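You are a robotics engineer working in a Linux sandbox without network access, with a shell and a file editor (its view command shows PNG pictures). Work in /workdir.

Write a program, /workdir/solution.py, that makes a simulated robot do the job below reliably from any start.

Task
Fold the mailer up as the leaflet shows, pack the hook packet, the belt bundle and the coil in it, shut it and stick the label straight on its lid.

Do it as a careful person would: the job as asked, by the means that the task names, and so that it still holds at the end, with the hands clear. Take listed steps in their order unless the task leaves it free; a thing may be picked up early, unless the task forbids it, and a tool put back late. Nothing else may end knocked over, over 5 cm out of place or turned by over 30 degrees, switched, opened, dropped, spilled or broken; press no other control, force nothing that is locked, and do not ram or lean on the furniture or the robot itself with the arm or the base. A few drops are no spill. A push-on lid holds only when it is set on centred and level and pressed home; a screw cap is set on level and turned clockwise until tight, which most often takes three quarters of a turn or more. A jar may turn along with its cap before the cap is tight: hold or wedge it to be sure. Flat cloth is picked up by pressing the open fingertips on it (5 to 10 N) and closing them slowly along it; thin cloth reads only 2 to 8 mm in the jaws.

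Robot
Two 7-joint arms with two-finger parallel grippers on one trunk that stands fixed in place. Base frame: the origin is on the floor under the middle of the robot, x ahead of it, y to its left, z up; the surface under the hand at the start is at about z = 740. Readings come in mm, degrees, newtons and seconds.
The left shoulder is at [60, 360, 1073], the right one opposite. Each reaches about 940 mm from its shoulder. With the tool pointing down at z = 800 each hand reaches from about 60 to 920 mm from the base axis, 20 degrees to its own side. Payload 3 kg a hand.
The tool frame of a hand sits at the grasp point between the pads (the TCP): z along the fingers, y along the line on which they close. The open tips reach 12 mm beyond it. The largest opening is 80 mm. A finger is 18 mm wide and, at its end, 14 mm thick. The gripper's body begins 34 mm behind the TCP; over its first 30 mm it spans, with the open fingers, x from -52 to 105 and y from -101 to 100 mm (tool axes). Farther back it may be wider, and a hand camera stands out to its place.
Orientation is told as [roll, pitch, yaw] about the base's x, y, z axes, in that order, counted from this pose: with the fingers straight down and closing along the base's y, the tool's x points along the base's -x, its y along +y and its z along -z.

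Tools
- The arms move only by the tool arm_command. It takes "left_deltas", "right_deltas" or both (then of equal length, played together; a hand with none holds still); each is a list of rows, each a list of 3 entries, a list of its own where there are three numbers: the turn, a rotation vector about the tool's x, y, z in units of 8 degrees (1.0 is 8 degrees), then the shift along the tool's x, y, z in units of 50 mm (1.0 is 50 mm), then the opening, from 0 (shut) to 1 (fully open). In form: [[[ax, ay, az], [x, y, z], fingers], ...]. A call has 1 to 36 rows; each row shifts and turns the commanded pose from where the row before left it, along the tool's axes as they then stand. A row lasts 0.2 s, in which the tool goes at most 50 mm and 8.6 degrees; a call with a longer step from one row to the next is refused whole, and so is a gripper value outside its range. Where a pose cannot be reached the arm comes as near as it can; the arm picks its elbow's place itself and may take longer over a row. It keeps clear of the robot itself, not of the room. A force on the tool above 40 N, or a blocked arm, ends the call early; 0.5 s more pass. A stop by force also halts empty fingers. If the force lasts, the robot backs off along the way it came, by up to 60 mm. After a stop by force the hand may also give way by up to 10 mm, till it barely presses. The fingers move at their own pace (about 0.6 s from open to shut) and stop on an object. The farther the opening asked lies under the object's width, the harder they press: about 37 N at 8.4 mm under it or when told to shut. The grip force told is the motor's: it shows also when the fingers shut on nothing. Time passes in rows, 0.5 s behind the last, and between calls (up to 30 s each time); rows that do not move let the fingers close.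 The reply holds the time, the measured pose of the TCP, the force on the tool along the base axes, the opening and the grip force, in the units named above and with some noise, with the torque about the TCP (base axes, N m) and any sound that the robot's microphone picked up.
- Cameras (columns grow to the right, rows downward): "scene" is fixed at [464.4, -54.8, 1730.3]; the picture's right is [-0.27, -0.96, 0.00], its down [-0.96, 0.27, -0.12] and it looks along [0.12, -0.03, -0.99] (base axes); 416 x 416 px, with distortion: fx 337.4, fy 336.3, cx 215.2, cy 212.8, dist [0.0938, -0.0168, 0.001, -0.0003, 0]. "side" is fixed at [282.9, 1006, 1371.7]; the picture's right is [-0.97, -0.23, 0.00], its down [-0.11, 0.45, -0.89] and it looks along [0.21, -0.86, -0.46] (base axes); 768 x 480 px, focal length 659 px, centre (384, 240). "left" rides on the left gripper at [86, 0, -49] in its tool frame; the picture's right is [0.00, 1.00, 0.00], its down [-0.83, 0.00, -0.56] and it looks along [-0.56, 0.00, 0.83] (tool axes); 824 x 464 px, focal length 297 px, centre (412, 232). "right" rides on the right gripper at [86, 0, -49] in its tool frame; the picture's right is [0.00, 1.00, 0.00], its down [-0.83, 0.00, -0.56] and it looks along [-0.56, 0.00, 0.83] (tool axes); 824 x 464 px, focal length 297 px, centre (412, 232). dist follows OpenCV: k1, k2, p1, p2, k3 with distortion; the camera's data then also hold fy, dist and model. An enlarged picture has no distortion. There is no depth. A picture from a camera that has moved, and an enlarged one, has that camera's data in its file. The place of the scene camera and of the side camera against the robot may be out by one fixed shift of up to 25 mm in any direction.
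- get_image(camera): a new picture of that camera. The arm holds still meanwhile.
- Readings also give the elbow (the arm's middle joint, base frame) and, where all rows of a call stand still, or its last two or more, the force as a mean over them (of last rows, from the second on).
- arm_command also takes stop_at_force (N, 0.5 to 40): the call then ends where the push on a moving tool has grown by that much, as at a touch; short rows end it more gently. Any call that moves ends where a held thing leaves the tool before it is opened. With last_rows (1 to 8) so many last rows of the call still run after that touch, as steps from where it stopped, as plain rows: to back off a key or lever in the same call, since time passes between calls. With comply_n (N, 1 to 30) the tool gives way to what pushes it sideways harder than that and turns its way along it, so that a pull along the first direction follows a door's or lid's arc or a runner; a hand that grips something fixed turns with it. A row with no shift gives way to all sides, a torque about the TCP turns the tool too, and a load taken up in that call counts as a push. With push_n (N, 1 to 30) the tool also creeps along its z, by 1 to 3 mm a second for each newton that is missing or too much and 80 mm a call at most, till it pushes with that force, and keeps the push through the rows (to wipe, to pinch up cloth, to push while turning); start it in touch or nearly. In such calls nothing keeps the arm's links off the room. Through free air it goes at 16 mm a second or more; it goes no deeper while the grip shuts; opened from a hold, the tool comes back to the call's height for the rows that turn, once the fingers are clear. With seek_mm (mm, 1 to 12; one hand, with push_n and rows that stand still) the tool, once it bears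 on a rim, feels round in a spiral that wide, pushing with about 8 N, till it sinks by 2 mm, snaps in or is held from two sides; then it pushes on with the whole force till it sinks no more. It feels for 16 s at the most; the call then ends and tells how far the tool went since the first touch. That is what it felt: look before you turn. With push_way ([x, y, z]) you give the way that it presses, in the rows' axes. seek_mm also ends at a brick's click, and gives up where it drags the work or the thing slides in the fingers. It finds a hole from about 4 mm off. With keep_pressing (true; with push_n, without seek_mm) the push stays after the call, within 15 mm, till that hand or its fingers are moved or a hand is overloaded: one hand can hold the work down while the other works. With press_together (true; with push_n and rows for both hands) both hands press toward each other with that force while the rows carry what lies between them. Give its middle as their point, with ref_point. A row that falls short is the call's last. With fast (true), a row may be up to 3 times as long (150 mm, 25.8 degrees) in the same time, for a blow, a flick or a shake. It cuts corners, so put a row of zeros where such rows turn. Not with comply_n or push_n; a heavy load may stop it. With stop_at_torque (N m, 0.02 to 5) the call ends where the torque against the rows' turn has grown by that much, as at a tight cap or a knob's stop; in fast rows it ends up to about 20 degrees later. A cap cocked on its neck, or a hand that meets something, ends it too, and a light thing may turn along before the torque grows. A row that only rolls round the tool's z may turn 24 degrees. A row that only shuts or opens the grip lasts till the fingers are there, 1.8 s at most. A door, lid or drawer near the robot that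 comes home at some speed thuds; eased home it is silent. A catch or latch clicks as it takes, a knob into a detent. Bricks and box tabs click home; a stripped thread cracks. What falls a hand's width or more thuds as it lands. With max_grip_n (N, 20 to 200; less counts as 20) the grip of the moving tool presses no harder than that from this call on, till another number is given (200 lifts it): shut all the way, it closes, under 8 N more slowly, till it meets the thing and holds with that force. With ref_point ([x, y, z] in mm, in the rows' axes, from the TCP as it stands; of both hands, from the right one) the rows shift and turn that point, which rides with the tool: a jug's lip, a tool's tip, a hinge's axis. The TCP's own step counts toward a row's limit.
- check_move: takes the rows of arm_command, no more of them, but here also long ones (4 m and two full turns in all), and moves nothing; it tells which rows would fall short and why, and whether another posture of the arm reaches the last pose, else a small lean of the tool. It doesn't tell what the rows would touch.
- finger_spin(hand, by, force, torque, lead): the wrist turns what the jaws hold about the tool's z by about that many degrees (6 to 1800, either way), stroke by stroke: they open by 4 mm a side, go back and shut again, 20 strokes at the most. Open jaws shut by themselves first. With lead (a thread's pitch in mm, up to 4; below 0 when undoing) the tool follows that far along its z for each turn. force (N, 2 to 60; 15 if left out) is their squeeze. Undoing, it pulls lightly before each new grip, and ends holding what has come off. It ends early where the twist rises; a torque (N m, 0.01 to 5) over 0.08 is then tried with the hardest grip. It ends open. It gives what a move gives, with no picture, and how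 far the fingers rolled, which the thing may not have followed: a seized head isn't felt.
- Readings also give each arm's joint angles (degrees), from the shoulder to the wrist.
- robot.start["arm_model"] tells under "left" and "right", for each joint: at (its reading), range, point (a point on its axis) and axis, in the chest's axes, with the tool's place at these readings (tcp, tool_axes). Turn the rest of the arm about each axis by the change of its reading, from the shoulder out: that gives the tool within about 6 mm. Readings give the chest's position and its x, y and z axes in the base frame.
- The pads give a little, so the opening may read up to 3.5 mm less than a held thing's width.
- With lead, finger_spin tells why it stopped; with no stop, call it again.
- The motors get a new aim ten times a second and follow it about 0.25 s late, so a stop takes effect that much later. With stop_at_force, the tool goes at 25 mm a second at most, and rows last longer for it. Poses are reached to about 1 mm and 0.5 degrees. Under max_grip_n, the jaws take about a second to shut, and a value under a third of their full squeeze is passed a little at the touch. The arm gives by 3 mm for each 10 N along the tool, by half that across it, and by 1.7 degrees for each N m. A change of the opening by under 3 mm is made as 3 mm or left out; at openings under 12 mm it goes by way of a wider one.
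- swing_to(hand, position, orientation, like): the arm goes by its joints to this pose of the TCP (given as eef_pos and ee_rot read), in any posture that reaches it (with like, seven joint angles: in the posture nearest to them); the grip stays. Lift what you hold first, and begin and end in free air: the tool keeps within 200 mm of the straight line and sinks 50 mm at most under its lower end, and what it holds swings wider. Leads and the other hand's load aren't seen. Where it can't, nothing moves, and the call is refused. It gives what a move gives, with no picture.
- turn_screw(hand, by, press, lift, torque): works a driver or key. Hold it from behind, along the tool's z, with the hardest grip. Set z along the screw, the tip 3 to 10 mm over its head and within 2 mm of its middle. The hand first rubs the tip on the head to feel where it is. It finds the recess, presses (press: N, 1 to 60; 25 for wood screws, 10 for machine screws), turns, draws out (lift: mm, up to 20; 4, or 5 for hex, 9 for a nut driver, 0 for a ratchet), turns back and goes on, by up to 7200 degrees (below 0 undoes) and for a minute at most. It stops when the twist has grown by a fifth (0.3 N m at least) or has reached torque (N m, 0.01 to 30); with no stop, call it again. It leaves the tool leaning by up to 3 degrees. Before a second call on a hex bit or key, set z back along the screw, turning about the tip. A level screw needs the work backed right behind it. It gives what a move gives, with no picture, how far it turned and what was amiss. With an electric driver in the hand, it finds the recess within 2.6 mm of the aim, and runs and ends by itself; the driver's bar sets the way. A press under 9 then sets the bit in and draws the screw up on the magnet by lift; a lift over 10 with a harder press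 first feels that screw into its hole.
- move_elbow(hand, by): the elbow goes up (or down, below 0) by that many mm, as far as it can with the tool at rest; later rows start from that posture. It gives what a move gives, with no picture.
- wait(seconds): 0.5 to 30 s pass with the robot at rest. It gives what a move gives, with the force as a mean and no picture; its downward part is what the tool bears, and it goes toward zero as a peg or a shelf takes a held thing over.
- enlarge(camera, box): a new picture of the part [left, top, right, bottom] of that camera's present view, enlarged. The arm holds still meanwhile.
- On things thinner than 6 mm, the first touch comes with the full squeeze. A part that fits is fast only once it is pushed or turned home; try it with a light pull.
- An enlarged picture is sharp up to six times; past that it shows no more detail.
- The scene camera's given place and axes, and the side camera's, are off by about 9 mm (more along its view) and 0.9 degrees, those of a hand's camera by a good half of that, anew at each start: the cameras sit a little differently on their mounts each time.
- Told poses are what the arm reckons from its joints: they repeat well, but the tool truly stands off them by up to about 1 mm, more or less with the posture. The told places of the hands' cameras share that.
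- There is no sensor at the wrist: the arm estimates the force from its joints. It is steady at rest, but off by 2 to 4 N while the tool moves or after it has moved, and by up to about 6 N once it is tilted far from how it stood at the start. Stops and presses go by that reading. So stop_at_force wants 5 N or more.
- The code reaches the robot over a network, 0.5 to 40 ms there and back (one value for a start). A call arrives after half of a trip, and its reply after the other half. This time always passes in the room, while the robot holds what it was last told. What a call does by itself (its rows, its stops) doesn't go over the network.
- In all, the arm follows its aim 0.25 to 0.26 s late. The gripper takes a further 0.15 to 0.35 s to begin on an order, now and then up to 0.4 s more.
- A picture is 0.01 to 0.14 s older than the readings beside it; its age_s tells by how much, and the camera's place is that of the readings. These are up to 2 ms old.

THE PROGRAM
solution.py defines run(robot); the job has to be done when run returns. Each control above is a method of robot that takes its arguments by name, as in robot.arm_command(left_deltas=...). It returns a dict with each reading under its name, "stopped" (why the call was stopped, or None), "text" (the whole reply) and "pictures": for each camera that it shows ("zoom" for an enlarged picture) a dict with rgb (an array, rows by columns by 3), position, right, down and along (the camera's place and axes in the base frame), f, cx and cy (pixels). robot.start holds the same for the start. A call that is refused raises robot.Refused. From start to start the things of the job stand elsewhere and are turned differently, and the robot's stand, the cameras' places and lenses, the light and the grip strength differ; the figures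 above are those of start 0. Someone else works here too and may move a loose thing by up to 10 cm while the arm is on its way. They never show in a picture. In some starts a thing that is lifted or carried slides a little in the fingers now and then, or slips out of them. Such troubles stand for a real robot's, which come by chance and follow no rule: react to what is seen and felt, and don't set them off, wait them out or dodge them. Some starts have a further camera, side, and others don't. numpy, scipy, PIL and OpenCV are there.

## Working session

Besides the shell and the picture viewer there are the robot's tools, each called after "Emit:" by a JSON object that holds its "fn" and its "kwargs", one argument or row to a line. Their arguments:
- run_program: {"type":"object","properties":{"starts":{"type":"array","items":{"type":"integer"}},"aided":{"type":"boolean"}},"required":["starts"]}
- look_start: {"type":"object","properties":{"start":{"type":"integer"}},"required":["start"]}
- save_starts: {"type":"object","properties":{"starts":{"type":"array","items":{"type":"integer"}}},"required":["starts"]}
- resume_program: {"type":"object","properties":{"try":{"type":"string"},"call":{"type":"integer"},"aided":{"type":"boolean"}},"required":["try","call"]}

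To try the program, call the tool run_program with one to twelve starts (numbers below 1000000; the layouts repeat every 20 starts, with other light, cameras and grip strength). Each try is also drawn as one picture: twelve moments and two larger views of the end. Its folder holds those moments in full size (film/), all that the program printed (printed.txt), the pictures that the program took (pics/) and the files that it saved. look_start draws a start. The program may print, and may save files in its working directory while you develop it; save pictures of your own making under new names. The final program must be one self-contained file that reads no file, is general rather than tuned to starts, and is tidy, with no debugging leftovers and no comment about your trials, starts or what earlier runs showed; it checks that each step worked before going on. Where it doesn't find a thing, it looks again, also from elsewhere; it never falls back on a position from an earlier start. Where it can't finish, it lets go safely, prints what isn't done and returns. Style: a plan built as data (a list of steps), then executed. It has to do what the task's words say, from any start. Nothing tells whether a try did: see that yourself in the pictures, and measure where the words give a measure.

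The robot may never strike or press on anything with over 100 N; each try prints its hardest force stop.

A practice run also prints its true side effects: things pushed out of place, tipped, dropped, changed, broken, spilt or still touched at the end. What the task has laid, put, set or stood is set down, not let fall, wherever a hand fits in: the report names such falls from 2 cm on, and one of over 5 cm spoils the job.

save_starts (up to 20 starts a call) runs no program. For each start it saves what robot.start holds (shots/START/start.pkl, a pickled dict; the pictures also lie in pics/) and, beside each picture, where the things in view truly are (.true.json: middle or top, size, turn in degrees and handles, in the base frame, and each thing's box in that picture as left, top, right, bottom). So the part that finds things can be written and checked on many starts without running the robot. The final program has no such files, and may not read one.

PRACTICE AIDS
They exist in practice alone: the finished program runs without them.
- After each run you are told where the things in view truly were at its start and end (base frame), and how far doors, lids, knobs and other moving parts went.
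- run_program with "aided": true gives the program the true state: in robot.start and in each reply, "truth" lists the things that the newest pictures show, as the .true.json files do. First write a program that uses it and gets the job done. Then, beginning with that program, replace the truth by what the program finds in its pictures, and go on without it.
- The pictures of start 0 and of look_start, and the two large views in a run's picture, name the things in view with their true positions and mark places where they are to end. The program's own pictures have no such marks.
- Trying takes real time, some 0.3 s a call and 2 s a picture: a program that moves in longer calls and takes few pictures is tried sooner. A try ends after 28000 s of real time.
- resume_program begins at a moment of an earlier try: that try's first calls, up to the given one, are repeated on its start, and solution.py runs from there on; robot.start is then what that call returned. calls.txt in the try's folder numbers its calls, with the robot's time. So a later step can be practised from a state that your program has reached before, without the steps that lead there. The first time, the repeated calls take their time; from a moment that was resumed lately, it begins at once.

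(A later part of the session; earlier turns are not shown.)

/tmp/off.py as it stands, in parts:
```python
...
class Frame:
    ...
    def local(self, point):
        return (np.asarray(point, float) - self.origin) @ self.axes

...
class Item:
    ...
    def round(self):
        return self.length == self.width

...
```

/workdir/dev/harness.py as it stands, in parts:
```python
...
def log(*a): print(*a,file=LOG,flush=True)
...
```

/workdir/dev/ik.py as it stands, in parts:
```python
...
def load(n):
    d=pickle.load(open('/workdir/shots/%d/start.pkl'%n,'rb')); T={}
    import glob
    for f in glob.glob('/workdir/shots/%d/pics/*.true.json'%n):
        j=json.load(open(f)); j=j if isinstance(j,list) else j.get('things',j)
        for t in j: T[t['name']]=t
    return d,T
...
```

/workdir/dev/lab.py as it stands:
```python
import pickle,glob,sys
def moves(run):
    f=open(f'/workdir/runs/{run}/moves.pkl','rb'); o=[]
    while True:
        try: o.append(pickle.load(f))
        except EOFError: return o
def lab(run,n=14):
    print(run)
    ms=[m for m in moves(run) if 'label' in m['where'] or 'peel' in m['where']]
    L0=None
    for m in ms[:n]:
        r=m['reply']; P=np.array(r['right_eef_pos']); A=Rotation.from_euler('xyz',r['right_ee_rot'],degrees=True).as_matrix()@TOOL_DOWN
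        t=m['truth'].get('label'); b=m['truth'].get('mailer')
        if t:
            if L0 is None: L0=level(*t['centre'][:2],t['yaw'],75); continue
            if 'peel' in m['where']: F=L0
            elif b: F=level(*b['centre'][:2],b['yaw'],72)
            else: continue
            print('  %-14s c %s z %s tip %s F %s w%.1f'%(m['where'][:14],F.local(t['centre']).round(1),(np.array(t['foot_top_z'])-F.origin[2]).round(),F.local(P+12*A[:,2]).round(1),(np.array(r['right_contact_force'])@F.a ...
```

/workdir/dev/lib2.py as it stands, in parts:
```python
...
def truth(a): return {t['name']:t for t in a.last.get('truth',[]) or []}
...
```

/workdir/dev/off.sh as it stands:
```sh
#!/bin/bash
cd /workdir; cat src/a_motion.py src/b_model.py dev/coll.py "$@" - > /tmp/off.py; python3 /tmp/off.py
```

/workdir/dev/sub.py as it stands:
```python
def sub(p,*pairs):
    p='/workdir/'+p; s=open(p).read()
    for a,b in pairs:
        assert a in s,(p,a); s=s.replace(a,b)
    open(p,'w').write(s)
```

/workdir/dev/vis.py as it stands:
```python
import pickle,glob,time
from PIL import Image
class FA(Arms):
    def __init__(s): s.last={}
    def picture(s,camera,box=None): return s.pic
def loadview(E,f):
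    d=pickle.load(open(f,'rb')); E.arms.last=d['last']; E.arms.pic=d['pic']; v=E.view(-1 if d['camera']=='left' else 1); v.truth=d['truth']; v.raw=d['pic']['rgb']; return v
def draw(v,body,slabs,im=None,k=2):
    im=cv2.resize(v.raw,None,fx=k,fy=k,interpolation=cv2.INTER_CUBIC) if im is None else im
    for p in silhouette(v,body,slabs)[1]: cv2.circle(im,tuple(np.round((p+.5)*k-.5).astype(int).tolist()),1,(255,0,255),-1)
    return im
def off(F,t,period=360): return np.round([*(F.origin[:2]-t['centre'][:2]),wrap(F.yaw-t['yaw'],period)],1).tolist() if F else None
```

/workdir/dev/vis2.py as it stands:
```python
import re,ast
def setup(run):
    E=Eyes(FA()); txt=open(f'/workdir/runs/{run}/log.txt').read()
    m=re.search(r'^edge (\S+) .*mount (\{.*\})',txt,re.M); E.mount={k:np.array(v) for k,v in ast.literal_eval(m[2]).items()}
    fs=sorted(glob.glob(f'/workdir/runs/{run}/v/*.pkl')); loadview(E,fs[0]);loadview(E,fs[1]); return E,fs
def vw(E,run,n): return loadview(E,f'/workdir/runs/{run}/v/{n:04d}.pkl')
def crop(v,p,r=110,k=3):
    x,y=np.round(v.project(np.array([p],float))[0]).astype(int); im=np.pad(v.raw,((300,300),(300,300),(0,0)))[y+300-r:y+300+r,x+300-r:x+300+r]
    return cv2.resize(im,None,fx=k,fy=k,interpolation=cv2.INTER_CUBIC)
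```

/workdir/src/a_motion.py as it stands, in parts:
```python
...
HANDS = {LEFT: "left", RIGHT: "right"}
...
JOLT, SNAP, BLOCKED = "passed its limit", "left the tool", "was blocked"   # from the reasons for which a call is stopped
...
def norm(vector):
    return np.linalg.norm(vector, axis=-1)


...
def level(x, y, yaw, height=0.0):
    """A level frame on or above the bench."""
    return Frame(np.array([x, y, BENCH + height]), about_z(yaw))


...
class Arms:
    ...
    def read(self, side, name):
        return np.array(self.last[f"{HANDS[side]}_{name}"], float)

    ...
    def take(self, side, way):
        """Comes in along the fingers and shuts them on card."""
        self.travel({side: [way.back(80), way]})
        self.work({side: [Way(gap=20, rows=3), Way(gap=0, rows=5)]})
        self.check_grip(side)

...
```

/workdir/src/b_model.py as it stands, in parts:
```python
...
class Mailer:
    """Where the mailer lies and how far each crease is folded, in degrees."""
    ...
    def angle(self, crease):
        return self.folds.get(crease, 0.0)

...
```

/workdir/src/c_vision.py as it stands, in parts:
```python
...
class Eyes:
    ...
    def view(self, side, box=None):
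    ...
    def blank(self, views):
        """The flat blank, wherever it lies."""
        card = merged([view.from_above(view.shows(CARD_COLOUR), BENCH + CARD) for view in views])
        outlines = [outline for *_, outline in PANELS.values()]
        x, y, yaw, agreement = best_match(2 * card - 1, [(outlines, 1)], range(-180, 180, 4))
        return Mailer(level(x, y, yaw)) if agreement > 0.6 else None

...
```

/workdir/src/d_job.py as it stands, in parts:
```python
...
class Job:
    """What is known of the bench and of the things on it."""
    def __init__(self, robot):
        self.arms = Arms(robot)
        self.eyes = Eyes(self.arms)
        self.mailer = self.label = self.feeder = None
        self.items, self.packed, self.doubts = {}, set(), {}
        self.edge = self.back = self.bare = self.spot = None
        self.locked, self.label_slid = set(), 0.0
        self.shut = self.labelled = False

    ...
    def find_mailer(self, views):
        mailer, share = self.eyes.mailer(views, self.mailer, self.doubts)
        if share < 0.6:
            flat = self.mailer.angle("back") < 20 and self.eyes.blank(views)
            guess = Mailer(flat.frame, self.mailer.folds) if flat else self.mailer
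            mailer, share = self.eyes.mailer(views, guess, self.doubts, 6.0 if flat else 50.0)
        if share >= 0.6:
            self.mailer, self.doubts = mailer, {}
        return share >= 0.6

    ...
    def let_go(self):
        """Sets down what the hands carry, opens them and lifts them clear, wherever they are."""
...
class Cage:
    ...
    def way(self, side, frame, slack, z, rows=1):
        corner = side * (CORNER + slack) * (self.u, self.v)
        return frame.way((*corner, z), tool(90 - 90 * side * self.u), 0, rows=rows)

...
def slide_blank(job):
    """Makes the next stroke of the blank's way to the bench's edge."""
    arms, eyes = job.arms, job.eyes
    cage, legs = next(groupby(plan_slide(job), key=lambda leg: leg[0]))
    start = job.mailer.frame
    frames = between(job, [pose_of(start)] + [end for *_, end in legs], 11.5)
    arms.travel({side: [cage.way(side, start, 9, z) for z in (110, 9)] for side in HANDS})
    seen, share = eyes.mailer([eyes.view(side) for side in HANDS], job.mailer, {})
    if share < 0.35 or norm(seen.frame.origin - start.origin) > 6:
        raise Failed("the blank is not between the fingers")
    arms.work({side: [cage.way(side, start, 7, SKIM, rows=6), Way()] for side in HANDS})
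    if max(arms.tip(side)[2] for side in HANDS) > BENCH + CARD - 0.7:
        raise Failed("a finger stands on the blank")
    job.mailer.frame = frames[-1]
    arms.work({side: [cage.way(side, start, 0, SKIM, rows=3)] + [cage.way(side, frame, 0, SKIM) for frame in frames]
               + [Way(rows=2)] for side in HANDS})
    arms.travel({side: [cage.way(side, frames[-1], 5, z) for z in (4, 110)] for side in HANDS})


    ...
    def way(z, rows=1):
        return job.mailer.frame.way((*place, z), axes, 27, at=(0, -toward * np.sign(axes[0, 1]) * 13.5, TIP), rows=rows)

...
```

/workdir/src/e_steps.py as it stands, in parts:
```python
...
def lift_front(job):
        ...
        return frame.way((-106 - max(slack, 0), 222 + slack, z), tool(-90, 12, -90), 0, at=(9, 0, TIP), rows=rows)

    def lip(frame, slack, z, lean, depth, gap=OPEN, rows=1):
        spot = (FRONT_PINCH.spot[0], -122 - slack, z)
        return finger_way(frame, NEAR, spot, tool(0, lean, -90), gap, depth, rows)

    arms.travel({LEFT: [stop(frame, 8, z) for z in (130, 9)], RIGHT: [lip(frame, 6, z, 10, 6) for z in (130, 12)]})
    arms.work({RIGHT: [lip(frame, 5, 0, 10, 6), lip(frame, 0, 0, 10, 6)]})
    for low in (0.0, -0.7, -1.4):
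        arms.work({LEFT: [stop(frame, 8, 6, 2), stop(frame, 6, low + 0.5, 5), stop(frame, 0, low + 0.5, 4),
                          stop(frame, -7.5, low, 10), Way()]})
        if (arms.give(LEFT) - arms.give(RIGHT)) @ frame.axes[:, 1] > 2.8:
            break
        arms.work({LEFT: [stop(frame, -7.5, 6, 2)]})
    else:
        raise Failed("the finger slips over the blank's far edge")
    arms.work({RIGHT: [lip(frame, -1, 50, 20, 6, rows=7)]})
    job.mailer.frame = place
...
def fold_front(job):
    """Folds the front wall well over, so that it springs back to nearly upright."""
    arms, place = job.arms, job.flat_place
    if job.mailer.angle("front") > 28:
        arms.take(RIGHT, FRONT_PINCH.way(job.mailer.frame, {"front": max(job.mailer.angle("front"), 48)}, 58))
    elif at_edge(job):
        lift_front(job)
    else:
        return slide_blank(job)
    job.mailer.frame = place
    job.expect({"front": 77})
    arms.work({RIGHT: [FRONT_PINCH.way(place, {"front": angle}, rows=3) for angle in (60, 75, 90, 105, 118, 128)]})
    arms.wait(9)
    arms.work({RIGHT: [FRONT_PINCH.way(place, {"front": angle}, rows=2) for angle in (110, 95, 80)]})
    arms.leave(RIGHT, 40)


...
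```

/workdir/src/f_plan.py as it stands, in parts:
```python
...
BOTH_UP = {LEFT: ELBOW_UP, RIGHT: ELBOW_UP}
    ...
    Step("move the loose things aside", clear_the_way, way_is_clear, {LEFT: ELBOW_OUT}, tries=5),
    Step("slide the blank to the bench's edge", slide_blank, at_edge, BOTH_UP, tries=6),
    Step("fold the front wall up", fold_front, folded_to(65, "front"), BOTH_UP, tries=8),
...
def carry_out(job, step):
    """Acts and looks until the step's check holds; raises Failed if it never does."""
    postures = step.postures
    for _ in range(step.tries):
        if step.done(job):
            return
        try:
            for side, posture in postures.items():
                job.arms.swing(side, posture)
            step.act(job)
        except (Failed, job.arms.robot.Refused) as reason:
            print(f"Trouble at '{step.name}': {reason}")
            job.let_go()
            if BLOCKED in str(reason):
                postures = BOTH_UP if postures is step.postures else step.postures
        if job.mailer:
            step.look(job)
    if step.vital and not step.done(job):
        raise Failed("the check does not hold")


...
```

```bash
cd /workdir; python3 - <<'E'
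exec(open('/workdir/dev/sub.py').read())
sub('src/d_job.py',
('''        self.items, self.packed, self.doubts = {}, set(), {}
''','''        self.items, self.packed, self.doubts, self.earlier = {}, set(), {}, []
        self.stop_heights = cycle((0.6, 0.0, -0.7))
'''),
('''        mailer, share = self.eyes.mailer(views, self.mailer, self.doubts)
        if share < 0.6:
            flat = self.mailer.angle("back") < 20 and self.eyes.blank(views)
            guess = Mailer(flat.frame, self.mailer.folds) if flat else self.mailer
            mailer, share = self.eyes.mailer(views, guess, self.doubts, 6.0 if flat else 50.0)
        if share >= 0.6:
            self.mailer, self.doubts = mailer, {}
''','''        """Fits the mailer as it is expected and, after a mishap, also as it was earlier."""
        def fit(frame, shift):
            return max((self.eyes.mailer(views, Mailer(frame, folds), self.doubts, shift)
                        for folds in [self.mailer.folds, *self.earlier]), key=lambda found: found[1])

        mailer, share = fit(self.mailer.frame, 6.0)
        if share < 0.6:
            flat = self.mailer.angle("back") < 20 and self.eyes.blank(views)
            mailer, share = fit(flat.frame, 6.0) if flat else fit(self.mailer.frame, 50.0)
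        if share >= 0.6:
            self.mailer, self.doubts, self.earlier = mailer, {}, []
'''),
('''    seen, share = eyes.mailer([eyes.view(side) for side in HANDS], job.mailer, {})
    if share < 0.35 or norm(seen.frame.origin - start.origin) > 6:
''','''    seen, _ = eyes.mailer([eyes.view(side) for side in HANDS], job.mailer, {})
    if any(norm(cage.way(side, seen.frame, 0, 0).point - cage.way(side, start, 0, 0).point) > 6 for side in HANDS):
'''))
sub('src/e_steps.py',
('''    for low in (0.0, -0.7, -1.4):
''','''    for low in islice(job.stop_heights, 3):
'''),
('''    if job.mailer.angle("front") > 28:
        arms.take(''','''    if job.mailer.angle("front") > 28:
        job.doubts["front"] = 12.0
        arms.take('''))
sub('src/f_plan.py',
('''            return
        try:
''','''            return
        earlier = [dict(job.mailer.folds)] if job.mailer else []
        try:
'''),
('''            job.let_go()
            if BLOCKED''','''            job.let_go()
            job.earlier = earlier
            if BLOCKED'''),
('at_edge, BOTH_UP, tries=6','at_edge, BOTH_UP, tries=8'))
E
sed -n 1,30p src/a_motion.py; grep -n "class Mailer" -A22 src/b_model.py; cat dev/harness.py
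```

```text
"""Folds a die-cut mailer, packs three things in it, shuts it and labels it."""
import re
from contextlib import suppress
from dataclasses import dataclass, field, replace
from functools import partial
from itertools import groupby, product
from typing import Callable

import cv2
import numpy as np
from scipy.optimize import least_squares
from scipy.spatial.transform import Rotation

LEFT, RIGHT = -1, 1
HANDS = {LEFT: "left", RIGHT: "right"}
UP = np.array([0.0, 0.0, 1.0])
TIP = 12.0           # the fingertips reach this far beyond the TCP
OPEN = 80.0          # largest opening
NEAR, FAR = -1, 1
CAMERA, CAMERA_AXIS = np.array([86.0, 0.0, -49.0]), np.array([-0.56, 0.0, 0.83])
TOOL_DOWN = np.diag([-1.0, 1.0, -1.0])
CAMERA_MIDDLE = {LEFT: 125.0, RIGHT: 235.0}   # middle of the wrist's range, as the heading of the hand's camera
ELBOW_UP = (10, -12, 0, 136, 15, 54, -45)     # joint angles of either arm as it looks at the work place
ELBOW_OUT = (-65, 65, 85, 135, -50, 88, -45)
ELBOW_IN = (70, 55, -80, 135, 45, 85, -45)
SHOULDERS = {side: np.array([60.0, -360.0 * side, 1073.0]) for side in HANDS}
BENCH = 740.3
JOLT, SNAP, BLOCKED = "passed its limit", "left the tool", "was blocked"   # from the reasons for which a call is stopped


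81:class Mailer:
82-    """Where the mailer lies and how far each crease is folded, in degrees."""
83-    frame: Frame
84-    folds: dict = field(default_factory=dict)
85-
86-    def angle(self, crease):
87-        return self.folds.get(crease, 0.0)
88-
89-    def slab(self, panel):
90-        """The frame in which a panel has the coordinates that it had in the flat blank."""
91-        rotation, shift = folded(panel, self.folds)
92-        return Frame(self.frame.point(shift), self.frame.axes @ rotation)
93-
94-    def slabs(self):
95-        return [self.slab(panel) for panel in PANELS]
96-
97-
98-def along_outline(outline, step):
99-    """Points spread along a closed outline, and its direction at each."""
100-    points, directions = [], []
101-    for start, end in zip(outline, np.roll(outline, -1, axis=0)):
102-        count = max(1, round(norm(end - start) / step))
103-        points += [start + (end - start) * (index + 0.5) / count for index in range(count)]


# ================================================================ dev harness
import pickle, os, sys, time, inspect, traceback
NAMES={'front':'mailer front wall','back':'mailer back wall','lid':'mailer lid','flap':'mailer tuck flap'}
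for _s,_n in HANDS.items():
    for _k,_v in (('wing','lid wing'),('front ear','front ear'),('back ear','back ear'),('outer','outer wall'),('top','wall top'),('inner','inner wall')): NAMES[_k,_s]='mailer %s %s'%(_n,_v)
def short(k): return k[:2] if isinstance(k,str) else 'LR'[k[1]>0]+''.join(w[0] for w in k[0].split())
LOG=None
def log(*a): print(*a,file=LOG,flush=True)
def tfolds(R,age=1e9): return {k:R.truth[n]['now'] for k,n in NAMES.items() if n in R.truth and R.last['time']-R.truth[n]['at']<=age}
def ftext(f): return ' '.join('%s=%.0f'%(short(k),v) for k,v in f.items() if abs(v)>1.5)
def where():
    fs=[f for f in inspect.stack(0)[2:] if f.function not in('call','play','visit','swing','send','work','travel','note','picture','view','run','carry_out','<listcomp>','<dictcomp>','keep','_run_code','_run_module_code','run_path','<module>','_run_module_as_main','dev_run','<lambda>')]
    return '/'.join('%s:%d'%(f.function,f.lineno) if i==0 else f.function for i,f in enumerate(fs[:2]))
class Rec:
    def __init__(self,robot,first=0):
        self.r=robot; self.start=robot.start; self.Refused=robot.Refused; self.n=first; self.tag='start'; self.truth={}; self.last=dict(robot.start); self.keep(robot.start); self.job=None; self.FAKE=hasattr(robot,'FAKE') and robot.FAKE is True
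    def keep(self,reply):
        self.last.update(reply)
        for t in reply.get('truth') or []: self.truth[t['name']]=dict(t,at=self.last['time'])
    def __getattr__(self,name):
        f=getattr(self.r,name)
        def call(**k):
            self.n+=1; reply=f(**k); self.keep(reply); w=where()
            if self.FAKE: self.r.mark(w,self.tag); return reply
            if name not in('get_image','enlarge','check_move'):
                pickle.dump(dict(n=self.n,name=name,where=w,args=k,reply={k_:v for k_,v in reply.items() if k_ not in('pictures','truth')},aim=dict(self.job.arms.aim),truth={t['name']:t for t in reply.get('truth') or []}),open('moves.pkl','ab'))
            if name in('get_image','enlarge'):
                os.makedirs('v',exist_ok=True); j=self.job
                pickle.dump(dict(pic=list(reply['pictures'].values())[0],camera=k['camera'],tag=self.tag,where=w,truth=dict(self.truth),last={k:v for k,v in self.last.items() if k not in('pictures','arm_model','truth')},
                    state=None if j is None else dict(mount=j.eyes.mount,cast=j.eyes.cast,doubts=dict(j.doubts),folds=j.mailer and dict(j.mailer.folds),frame=j.mailer and [*j.mailer.frame.origin,j.mailer.frame.yaw])),open('v/%04d.pkl'%self.n,'wb'))
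            elif name!='check_move':
                o='%3d %5.1f %s'%(self.n,self.last['time'],w)
                for s,h in HANDS.items():
                    if h+'_deltas' in k or k.get('hand')==h or abs(np.array(reply[h+'_contact_force'])).max()>6:
                        o+=' %s%s w%.1f'%('LR'[s>0],str(np.round(reply[h+'_contact_force']).astype(int).tolist()).replace(' ',''),reply[h+'_width'])
                        if self.job and name=="arm_command" and (mm:=norm(np.array(reply[h+"_eef_pos"])-self.job.arms.aim[s][0]))>1.8: o+=" m%.0f"%mm
                        q=reply[h+'_joint angles']
                        if abs(q[2])>45 or abs(q[4])>70 or q[5]<12: o+=' J%s'%str(np.round(q).astype(int).tolist()).replace(' ','')
                m=self.truth.get('mailer')
                if m and m['at']==self.last['time']: o+=' >%d,%d,%d y%.0f t%d'%(*m['centre'],m['yaw'],m['tilt'])
                ch={k_:v for k_,v in tfolds(self,0).items() if abs(v-self.seen.get(k_,0))>1.9}; self.seen.update(ch)
                log(o,' '.join('%s=%.0f'%(short(k_),v) for k_,v in ch.items()),*[l[:150] for l in reply['text'].split('\n') if not l.startswith(('left_','right_','left j','right j','chest','time','stops'))])
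            return reply
        return call
    seen={}
def joints(a): log('   J',[a.read(s,'joint angles').round().astype(int).tolist() for s in HANDS])
def dev_run(robot,first=0,last=99,state=None,truth_folds=True,truth_pose=False,after=None,go=None,before=None):
    global LOG
    LOG=open('log.txt','w'); t0=time.time(); saved=state and pickle.load(open('/workdir/runs/'+state,'rb'))
    R=Rec(robot,saved['n'] if saved else 0); job=R.job=Job(R)
    if saved:
        thaw=lambda v: Frame(v[1],v[2]) if isinstance(v,tuple) and v[:1]==('F',) else v
        for k,v in saved['job'].items(): setattr(job,k,thaw(v))
        job.mailer=Mailer(thaw(saved['frame']),saved['folds']); job.items={i:thaw(saved['items'][i.name]) for i in ITEMS}; job.packed={i for i in ITEMS if i.name in saved['packed']}
        job.eyes.mount,job.eyes.cast=saved['eyes'][:2]; R.truth={**saved['truth'],**R.truth}; first=go or saved['next']
    find=Job.find_mailer
    def find_mailer(job,views):
        guess=dict(job.mailer.folds); doubts=dict(job.doubts); t=time.time()
        fit=job.eyes.mailer
        shares=[]
        def spy(*a,**k): r=fit(*a,**k); shares.append(round(float(r[1]),2)); return r
        job.eyes.mailer=spy; ok=find(job,views); del job.eyes.mailer
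        m=R.truth.get('mailer'); F=job.mailer.frame; tf=tfolds(R)
        log('LOOK',ok,shares,'%.1fs'%(time.time()-t),'at',np.round([*F.origin[:2],F.yaw],1).tolist(),*(['off',np.round([*(F.origin[:2]-m['centre'][:2]),wrap(F.yaw-m['yaw'])],1).tolist(),'tilt',m['tilt'],'|',' '.join('%s %.0f/%s'%(short(k),job.mailer.angle(k),'%.0f'%tf[k] if k in tf and R.truth[NAMES[k]]['at']>R.last['time']-6 else '?') for k in doubts),'| true',ftext(tf)] if m else [ftext(job.mailer.folds)]))
        joints(job.arms)
        if m and truth_folds:
            job.mailer.folds={**job.mailer.folds,**tfolds(R,6)}; job.doubts={}
            if truth_pose or not ok or norm(F.origin[:2]-m['centre'][:2])>5: job.mailer.frame=level(*m['centre'][:2],m['yaw']); log('  pose from truth')
            return True
        return ok
    if R.FAKE: robot.patch(globals(),job)
    else: Job.find_mailer=find_mailer
    em=Eyes.mailer
    def mailer_(e,views,guess,doubts,*a):
        r=em(e,views,guess,doubts,*a)
        if list(doubts)==['flap'] and len(views)==1: log('FLAPCHECK %.0f share %.2f'%(r[0].angle('flap'),r[1]))
        return r
    if not R.FAKE: Eyes.mailer=mailer_
    lo=Eyes.label_on
    def label_on(*a): r=lo(*a); log('LABEL_ON',r); return r
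    if not R.FAKE: Eyes.label_on=label_on
    import builtins
    globals()['print']=lambda *a,**k: builtins.print(*a,**k) if 'file' in k else (builtins.print(*a,**k),log('!!',*a))
    try:
        if before: before(job,R)
        for index,step in enumerate(PLAN):
            if not first<=index<=last: continue
            R.tag=step.name; log('== %d %s'%(index,step.name)); carry_out(job,step)
            if index==0:
                log('edge',job.edge,'back',job.back,'spot',job.spot,'mount',{s:np.round(m,1).tolist() for s,m in job.eyes.mount.items()})
                for n,F in [(i.name,f) for i,f in job.items.items()]+[('label',job.label)]:
                    if n in R.truth: log('  ',n,np.round([*(F.origin[:2]-R.truth[n]['centre'][:2]),wrap(F.yaw-R.truth[n]['yaw'],180)],1).tolist())
            for i in ITEMS+[None]:
                n=i.name if i else 'label'
                if n in R.truth and (step.name.startswith(('pack the','keep the','move the','shut')) and i or 'label' in step.name and not i): log('  ',n,R.truth[n]['centre'],R.truth[n]['yaw'],R.truth[n]['tilt'],'believed',(job.items[i].origin.round() if i else ''))
            freeze=lambda v: ('F',v.origin,v.axes) if isinstance(v,Frame) else v
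            pickle.dump(dict(n=R.n,next=index+1,job={k:freeze(v) for k,v in vars(job).items() if k not in('arms','eyes','mailer','items','packed')},frame=freeze(job.mailer.frame),folds=job.mailer.folds,items={i.name:freeze(f) for i,f in job.items.items()},packed=[i.name for i in job.packed],eyes=(job.eyes.mount,job.eyes.cast),truth=R.truth),open('s%d.pkl'%index,'wb'))
            log('-- saved s%d at call %d, real %.0f s'%(index,R.n,time.time()-t0))
        if after: after(job,R)
        print('ok to step',min(last,len(PLAN)-1))
    except (Failed,robot.Refused) as f:
        print('GAVE UP at',R.tag,':',f); job.let_go()
    except Exception:
        log(traceback.format_exc()); raise
```

```bash
cd /workdir; sed -i 's/^from itertools import groupby, product/from itertools import cycle, groupby, islice, product/' src/a_motion.py; sed -i "s/if k not in('arms','eyes','mailer','items','packed')/if k not in('arms','eyes','mailer','items','packed','stop_heights')/" dev/harness.py
cat > dev/x2.py <<'E'
import pickle
for run,old in (('091_start85',{}),('091_start90',{}),('091_start93',{}),('091_start97',{}),('086_start61',{})):
    E,fs=setup(run)
    txt=open(f'/workdir/runs/{run}/log.txt').read()
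    n=int(re.search(r"!! Trouble at 'fold the front[^\n]*\n *(\d+)",txt)[1])
    fs=[f for f in fs if int(f[-8:-4])>n][:2]
    vs=[loadview(E,f) for f in fs]; st=pickle.load(open(fs[0],'rb'))['state']
    job=Job.__new__(Job); job.eyes=E; job.mailer=Mailer(level(*st['frame'][:2],st['frame'][3]),st['folds']); job.doubts=st['doubts']; job.earlier=[old]
    fit=E.mailer; sh=[]
    def spy(*a): r=fit(*a); sh.append((round(float(r[1]),2),round(float(r[0].angle('front'))))); return r
    E.mailer=spy
    print(run,job.find_mailer(vs),job.mailer.folds,off(job.mailer.frame,vs[0].truth['mailer']),sh)
E
dev/off.sh src/c_vision.py src/d_job.py dev/vis.py dev/vis2.py dev/x2.py </dev/null
```

```text
091_start85 True {} [-0.6, -0.1, -0.1] [(0.98, 0), (0.98, 0)]
091_start90 True {'front': np.float64(0.25545243210000834)} [-0.4, -1.7, -0.4] [(0.73, 25), (0.97, 0)]
091_start93 True {'front': np.float64(0.9296338106970865)} [0.1, -1.6, -0.0] [(0.8, 28), (0.98, 1)]
091_start97 True {'front': np.float64(-0.5897059979088505)} [-0.3, 0.4, -0.3] [(0.81, 30), (0.98, -1)]
086_start61 True {'front': np.float64(1.0985609874303757)} [-0.8, -0.5, 0.2] [(0.82, 26), (0.99, 1)]
```

```bash
cd /workdir; dev/off.sh dev/lab.py <<'E'
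for s in (81,83,85,86,88,89,90,95,98):
    run='091_start%d'%s; print(run); last=None
    for m in moves(run):
        t=m['truth']
        if 'mailer' not in t: continue
        b=t['mailer']; F=level(*b['centre'][:2],b['yaw'])
        cur={n[:4]:F.local(t[n]['centre']).round() for n in ('belt bundle','coil','hook packet') if n in t}
        cur={k:v for k,v in cur.items() if abs(v[0])<100 and abs(v[1])<60 and v[2]<30}
        last=last or {}
        ch={k:v for k,v in cur.items() if k not in last or norm(v-last[k])>2.5}
        last.update(ch)
        if ch: print('   ',m['n'],m['where'][:28],{k:v.astype(int).tolist() for k,v in ch.items()})
E
```

```text
091_start81
    218 pack:1231 {'belt': [46, 1, 22]}
    219 pack:1232 {'belt': [49, 1, 11]}
    238 pack:1231 {'coil': [-45, 1, 22]}
    239 pack:1232 {'coil': [-48, 1, 11]}
    258 pack:1231 {'hook': [0, 0, 29]}
    259 pack:1232 {'hook': [0, 0, 11]}
    333 tuck_flap:1636/shut_lid {'belt': [52, 0, 11], 'coil': [-51, 0, 11]}
    334 tuck_flap:1637/shut_lid {'belt': [56, 2, 11], 'hook': [3, 2, 11]}
091_start83
    245 pack:1231 {'belt': [47, -1, 22]}
    246 pack:1232 {'belt': [50, -1, 11]}
    265 pack:1231 {'coil': [-43, 2, 21]}
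    266 pack:1232 {'coil': [-46, 2, 11]}
    267 pack:1234 {'coil': [-50, 1, 11]}
    286 pack:1232 {'hook': [2, 0, 11]}
    358 tuck_flap:1636/shut_lid {'belt': [54, -1, 11]}
    359 tuck_flap:1637/shut_lid {'coil': [-53, 0, 11]}
    361 shut_lid:1654 {'belt': [57, -1, 11], 'hook': [5, 1, 11]}
091_start85
    318 pack:1231 {'belt': [47, 1, 22]}
    319 pack:1232 {'belt': [50, 1, 11]}
    338 pack:1231 {'coil': [-45, 1, 22]}
    339 pack:1232 {'coil': [-47, 1, 11]}
    340 pack:1234 {'belt': [53, 1, 11]}
    359 pack:1232 {'hook': [1, 1, 11]}
    390 fold_wing:1572 {'belt': [52, 1, 14]}
    392 fold_wing:1575 {'belt': [53, 1, 11]}
    431 tuck_flap:1637/shut_lid {'belt': [57, 3, 11], 'coil': [-51, 1, 11]}
    452 lay_label:1728/stick_label {'hook': [4, 2, 11]}
091_start86
    233 pack:1231 {'belt': [46, 1, 23]}
    234 pack:1232 {'belt': [49, 2, 12]}
    235 pack:1234 {'belt': [52, 1, 11]}
    253 pack:1231 {'coil': [-44, 2, 23]}
    254 pack:1232 {'coil': [-46, 2, 11]}
    255 pack:1234 {'coil': [-50, 2, 11]}
    273 pack:1231 {'hook': [1, -1, 29]}
    274 pack:1232 {'hook': [1, -1, 11]}
    346 tuck_flap:1637/shut_lid {'belt': [55, 2, 11]}
    369 lay_label:1731/stick_label {'hook': [3, 1, 11]}
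    373 dab_label:1741/stick_label {'belt': [57, 4, 11]}
091_start88
    266 pack:1231 {'belt': [45, 1, 23]}
    267 pack:1232 {'belt': [48, 1, 11]}
    268 pack:1234 {'belt': [51, 2, 11]}
    286 pack:1231 {'coil': [-45, 1, 23]}
    287 pack:1232 {'coil': [-48, 2, 11]}
    288 pack:1234 {'coil': [-51, 2, 11]}
    306 pack:1231 {'hook': [1, 1, 29]}
    307 pack:1232 {'hook': [1, 1, 11]}
    379 tuck_flap:1637/shut_lid {'belt': [55, 2, 11], 'coil': [-53, 0, 11]}
091_start89
    221 pack:1231 {'belt': [46, 0, 21]}
    222 pack:1232 {'belt': [48, -1, 11]}
    241 pack:1231 {'coil': [-44, 2, 23]}
    242 pack:1232 {'coil': [-47, 1, 11]}
    261 pack:1231 {'hook': [1, 0, 26]}
    262 pack:1232 {'hook': [1, 0, 11]}
    273 take:325/hold_front {'belt': [51, 0, 11]}
    281 fold_wing:1576 {'coil': [-49, 4, 11]}
    355 tuck_flap:1636/shut_lid {'coil': [-50, 1, 11]}
    356 tuck_flap:1637/shut_lid {'belt': [55, 1, 11], 'hook': [4, 2, 11]}
091_start90
    268 pack:1231 {'belt': [47, -1, 22]}
    269 pack:1232 {'belt': [50, -1, 11]}
    288 pack:1231 {'coil': [-44, 0, 22]}
    289 pack:1232 {'coil': [-46, 0, 11]}
    290 pack:1234 {'coil': [-49, 0, 11]}
    308 pack:1231 {'hook': [1, 0, 29]}
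    309 pack:1232 {'hook': [2, 0, 11]}
    336 take:325/hold_side {'belt': [53, -1, 11]}
    382 tuck_flap:1637/shut_lid {'belt': [56, 1, 11], 'coil': [-52, -1, 11]}
091_start95
    223 pack:1231 {'belt': [47, 0, 22]}
    224 pack:1232 {'belt': [49, 0, 11]}
    243 pack:1231 {'coil': [-45, 1, 22]}
    244 pack:1232 {'coil': [-48, 1, 11]}
    245 pack:1234 {'coil': [-51, 1, 11]}
    263 pack:1231 {'hook': [0, 1, 29]}
    264 pack:1232 {'hook': [0, 1, 11]}
    335 tuck_flap:1636/shut_lid {'belt': [52, 1, 11]}
    336 tuck_flap:1637/shut_lid {'belt': [55, 2, 11], 'hook': [3, 2, 11]}
091_start98
    218 pack:1231 {'belt': [46, 1, 22]}
    219 pack:1232 {'belt': [49, 1, 11]}
    238 pack:1231 {'coil': [-44, 0, 22]}
    239 pack:1232 {'coil': [-47, 0, 11]}
    240 pack:1234 {'coil': [-50, 0, 11]}
    258 pack:1231 {'hook': [1, -1, 29]}
    259 pack:1232 {'hook': [1, 0, 11]}
    274 fold_wing:1572 {'belt': [51, 3, 12]}
    331 tuck_flap:1637/shut_lid {'belt': [55, 3, 11]}
    356 lay_label:1731/stick_label {'coil': [-52, -2, 11]}
```

```bash
cd /workdir; sed -n 258,500p src/e_steps.py
```

```text
    flat = job.mailer.angle(walls[0]) < 25
    job.expect(dict(zip(walls, (52, 38, 64))), 25.0)
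    if flat:
        roll_side(job, side, held)
    else:
        gather_side(job, side)
    arms.work({side: [leading(frame, side, u, z, gap=gap, rows=5)
                      for u, z, gap in ((48, 42, 55), (56, 33, 42), (70, 29, 24))]})
    arms.work({-side: [replace(held, rows=3)]})
    if lock_side(job, side) or lock_side(job, side):
        job.locked.add(side)
        job.settle(["front", "back", ("front ear", side), ("back ear", side), *walls])
        job.expect({walls[0]: 90}, 20.0)
    arms.travel({side: [frame.way((side * 99.7, -3, z), tool(-90), OPEN, rows=4) for z in (40, 130)]})
    arms.leave(-side)


# ---------------------------------------------------------------- the lid

def hold_side(job):
    """The left hand takes the left wall, squares the mailer at the work place and presses it down."""
    def way(frame, gap, rows=1):
        return frame.way((-99.7, -27, 54), tool(-90, 32, -90), gap, rows=rows)

    job.arms.take(LEFT, way(job.mailer.frame, 40))
    job.arms.work({LEFT: [way(job.place, 0, 2)]})
    job.mailer.frame = job.place
    job.doubts["lid"] = 10.0
    job.arms.bear_down(LEFT, 6.5)


def fold_wing(job, side):
    """Pushes a wing forward from behind, then squeezes it against the lid so that it springs back to square."""
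    arms, job.spot = job.arms, choose_lid_spot(job)
    if side == LEFT:
        hold_front(job, RIGHT)
    else:
        hold_side(job)
    lid = Mailer(job.place, {"back": 90, "lid": min(job.mailer.angle("lid"), -22)}).slab("lid")

    def way(u, ahead, gap, slant=70, v=184, rows=4):
        """The leading finger's outer face stands `ahead` of the lid; the fingers slant inward from along the lid."""
        axes = edgewise(-90 - side * slant, -90 + side * (90 - slant))
        return lid.way((side * u, v, CARD / 2 + ahead - 14 - gap / 2), axes, gap, rows=rows)

    above = job.place.way((side * 190, 60, 250), tool(90 - 90 * side), 0)
    job.expect({("wing", side): 93, "lid": -16})
    arms.travel({side: [above, way(155, -22, 0, 30, 250, 1), way(140, -22, 0, 35, rows=1)]})
    arms.work({side: [way(*place) for place in ((138, 20, 0, 35), (128, 48, 0, 40), (110, 60, 0, 50), (100, 58, 50, 60),
                                                (80, 54, 46), (66, 50, 40), (62, 34, 17))]})
    arms.wait(6)
    arms.work({side: [way(62, 55, 50)]})
    arms.travel({side: [way(105, 70, 70, 60, rows=1), way(135, 70, 70, 35, 240, 1), replace(above, gap=70)]})
    arms.leave(-side)


def fold_flap(job):
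    arms, frame = job.arms, job.place

    def way(lid, flap, gap=0, rows=3):
        return FLAP_PINCH.way(frame, {"back": 90, "lid": lid, "flap": flap}, gap, rows)

    hold_side(job)
    arms.travel({RIGHT: [frame.way((120, 100, 290), tool(0), 70)]})
    arms.take(RIGHT, FLAP_PINCH.way(frame, job.mailer.folds, 70))
    job.expect({"flap": 43, "lid": -15})
    arms.work({RIGHT: [way(-42, 35), way(-45, 70), way(-45, 100)]})
    arms.wait(3)
    arms.work({RIGHT: [way(-38, 58)]})
    arms.leave(RIGHT, 30, 50)
    arms.leave(LEFT)


def heel(frame, lid, gap, lean, rows=3):
    """The right hand's far finger on the outside of the lid."""
    spot = panel_point("lid", (52, 193, -CARD / 2), {"back": 90, "lid": lid})
    return finger_way(frame, FAR, spot, tool(0, lean, -90), gap, rows=rows)


def fork(frame, lid, flap, gap, off=0, rows=3):
    """The right hand astride the fold between lid and flap, its near finger on the flap."""
    spot = panel_point("flap", (52, 263, -CARD / 2 - off), {"back": 90, "lid": lid, "flap": flap})
    return finger_way(frame, NEAR, spot, tool(0, max(lid, 0) - 31, -90), gap, rows=rows)


def catch_flap(job):
    """Bends the flap down with one finger until the other can close in behind the lid; gives the lid's angle."""
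    arms, way = job.arms, partial(fork, job.place)
    lid, flap = job.mailer.angle("lid"), job.mailer.angle("flap")
    if lid > 42:
        raise Failed("the lid rests too low for its flap to clear the front wall")
    ahead = min(lid + 20, max(lid, 6))
    caught = np.clip(ahead, 0, 14)
    hold_side(job)
    job.expect({"flap": 70}, 15.0)
    arms.travel({RIGHT: [job.place.way((52, 100, 285), tool(0, -15, -90), 55), way(lid, flap, 55, 30, 1)]})
    arms.work({RIGHT: [way(*place, rows=4) for place in (
        (lid, flap, 55, 6), (ahead, flap + 15, 55), ((ahead + caught) / 2, 97, 55), (caught, 112, 55),
        (caught, 122, 55), (caught, 122, 38), (caught, 128, 33))]})
    if norm(arms.give(RIGHT)) > 5.5:
        raise Failed("the flap has jammed between the fingers")
    arms.leave(LEFT, 40, 60)
    return caught


def tuck_flap(job):
    """Leads the flap in behind the front wall, then rolls the hand over onto the lid and lets the flap go."""
    arms, frame = job.arms, job.place
    caught = catch_flap(job)
    arms.travel({LEFT: [frame.way((-260, -100, 220), tool(-110))]})
    arms.visit({LEFT: lookout(frame, (0, -70, 60), 180, 45, 400)})
    job.expect({"lid": 40}, 25.0)
    arms.work({RIGHT: [fork(frame, lid, 128, 33) for lid in (caught + 10, 32, 42, 49, 54, 59, 63)]})
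    arms.work({RIGHT: [heel(frame, *place) for place in (
        (64, 33, 26), (65, 38, 19), (66, 45, 12), (68, 55, 6), (70, 66, 2), (72, 78, 0))]})
    tucked = Mailer(frame, {**job.mailer.folds, "lid": 71, "flap": 102})
    if job.eyes.mailer([job.eyes.view(LEFT)], tucked, {"flap": 15.0})[0].angle("flap") < 86:
        raise Failed("the flap has come down outside the front wall")


def shut_lid(job):
    """Presses the lid home once its flap is in."""
    arms, frame = job.arms, job.mailer.frame.moved(-52, 0, 0)
    if job.mailer.angle("lid") < 62:
        tuck_flap(job)
        frame = job.place
    else:
        arms.travel({RIGHT: [heel(frame, 69, 78, 0).back(70), heel(frame, 69, 78, 0)]})
    job.expect({"lid": 90}, 30.0)
    job.expect({"flap": 90}, 15.0)
    arms.work({RIGHT: [heel(frame, lid, 78, 0) for lid in (78, 86, 92, 95)]})
    arms.wait(10)
    job.shut = arms.tip(RIGHT)[2] < heel(frame, 95, 78, 0).point[2] - TIP + 5
    arms.travel({RIGHT: [Way(arms.aim[RIGHT][0] + 90 * UP)]})


# ---------------------------------------------------------------- the label

LABEL_PLACE = (20.0, 1.5, BOX_HEIGHT)   # right of the middle of the lid, as on the leaflet
BEND = -15.0         # counted from the label's middle: the line about which its free end bends up
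BELOW = 12.0         # the fingertips pinch the free end this far from that line


def label_way(frame, roll, finger, v, z, lean, gap, up=0.0, rows=3):
    """The right hand on the label's middle line, rolled about the line on which its fingers close."""
    way = finger_way(frame, finger, (0, v, z), tool(0, lean, -90), gap, up, rows)
    return replace(way, axes=way.axes @ about_y(roll))


def find_label(job):
    """The label's frame as seen from close by; if it is not where it was, it is sought from farther off."""
    def seen_from(way):
        return job.eyes.label(job.views({RIGHT: way}), job.edge)

    for _ in range(3):
        before, seen = job.label, seen_from(lookout(job.label, (0, 0, 0), 0, 30, 200))
        if seen and norm(seen.origin - before.origin) < 25:
            return seen
        around = level(*before.origin[:2], 0, LABEL_HEIGHT)
        for camera in (-90, 180, -10):
            seen = seen or seen_from(lookout(around, (0, 0, 0), camera, 20, 340))
        if not seen:
            break
        job.label = seen
    raise Failed("there is no label on the feeder")


def peel_label(job):
    """Bends the label's free end up with one finger, pinches it and peels it off; gives the hand's roll."""
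    arms, eyes, label, lean = job.arms, job.eyes, find_label(job), 28
    pinch = (BEND, 0) + (BELOW + TIP) * ray(90 + lean)
    ready = pinch + 8 * ray(180 + lean)
    short = np.clip(job.label_slid - 13, 0, 7)   # keeps the finger off the feeder if less of the label stands out
    roll = min((0, 15, 25, 35, 45), key=lambda roll: cramp(RIGHT, label_way(label, roll, NEAR, -58, 30, lean, 46, TIP)))

    def way(v, z, gap=46, rows=3):
        return label_way(label, roll, NEAR, v, z, lean, gap, TIP, rows)

    arms.work({RIGHT: [way(-45, 60, rows=1), way(-58, 30, rows=1), Way(rows=2)]})
    arms.work({RIGHT: [way(v - short, z) for v, z in ((-58, 12), (-58, -7), (-44, -7), (-44, 0), (-42.5, 8), (-40, 15))]
                      + [way(-36, 19.5), way(*ready)]})
    arms.work({RIGHT: [way(*ready, gap) for gap in (38, 31, 24, 16)] + [Way(rows=2)]})
    arms.work({RIGHT: [Way(gap=gap, rows=2) for gap in (8, 0)] + [Way(rows=4)]})
    arms.work({RIGHT: [way(-14, 43, 0, 4), way(2, 68, 0, 4), way(30, 120, 0, 6)]})
    left_behind = eyes.label([eyes.view(RIGHT)], job.edge)
    if left_behind and norm(left_behind.origin - label.origin) < 45:
        job.label_slid += label.local(left_behind.origin)[1]
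        raise Failed("the label is still on the feeder")
    return roll


def hanging(lid, roll, tilt, lean, above=0, gap=0, rows=3):
    """The hand that holds the label at a tilt, with its far end over the place where it belongs."""
    v, z = (45, above) + (44.5 - BEND) * ray(180 - tilt)
    return label_way(lid, roll, NEAR, v, z, lean, gap, -BELOW, rows)


def lay_label(job, lid, roll):
    """Sets the label's far end on the lid, swings it down, and holds it there to free the glued finger."""
    arms, way = job.arms, partial(hanging, lid, roll)

    def holding(z, gap, rows):
        return label_way(lid, roll, FAR, BEND + 25, z, -6, gap, rows=rows)

    arms.work({RIGHT: [way(51, 45, 8), Way(rows=2)] + [way(*tilts) for tilts in (
        (51, 45), (40, 45), (30, 42), (20, 30), (10, 12), (2, 0), (-4, -6))] + [Way(rows=3)]})
    lower = arms.bear_down(RIGHT, 3.5).point[2] - way(-4, -6).point[2]
    arms.send({RIGHT: [way(-4, -6, lower, gap, 2) for gap in (0, 8, 16, 24)] + [Way(rows=2)]})
    arms.work({RIGHT: [holding(-4, 24, 6)]})
    arms.work({RIGHT: [holding(-4, gap, 2) for gap in range(28, 68, 4)]})
    arms.travel({RIGHT: [holding(45, 64, 1)]})


def dab_label(job, lid):
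    """Presses the label on from end to end."""
    for v in np.linspace(37, -37, 6):
        above, down = (lid.way((0, v, z), tool(-90), 20, rows=rows) for z, rows in ((7, 2), (-6, 6)))
        job.arms.work({RIGHT: [above, down, above]})
    job.arms.travel({RIGHT: [lid.way((0, 0, 100), tool(-90), OPEN)]})


def stick_label(job):
    arms, frame = job.arms, job.mailer.frame
    job.settle(["lid", "flap"])
    arms.visit({LEFT: lookout(frame, (0, 0, 45), 180, 58, 560)})
    roll = peel_label(job)
    arms.travel({RIGHT: [label_way(frame.moved(240, 0, 0), roll, NEAR, 50, 200, 0, 0)]})
    lid = job.hover(RIGHT, lambda frame: hanging(frame.moved(*LABEL_PLACE), roll, 51, 45, 40, rows=1)).moved(*LABEL_PLACE)
    lay_label(job, lid, roll)
    dab_label(job, lid)


def look_at_label(job):
    job.look()
    lid = job.mailer.frame.moved(*LABEL_PLACE)
    found = job.eyes.label_on(job.views({RIGHT: lookout(lid, (0, 0, 0), 0, 15, 240)}), lid)
    job.labelled = found is not None and abs(found[2]) < 5
```

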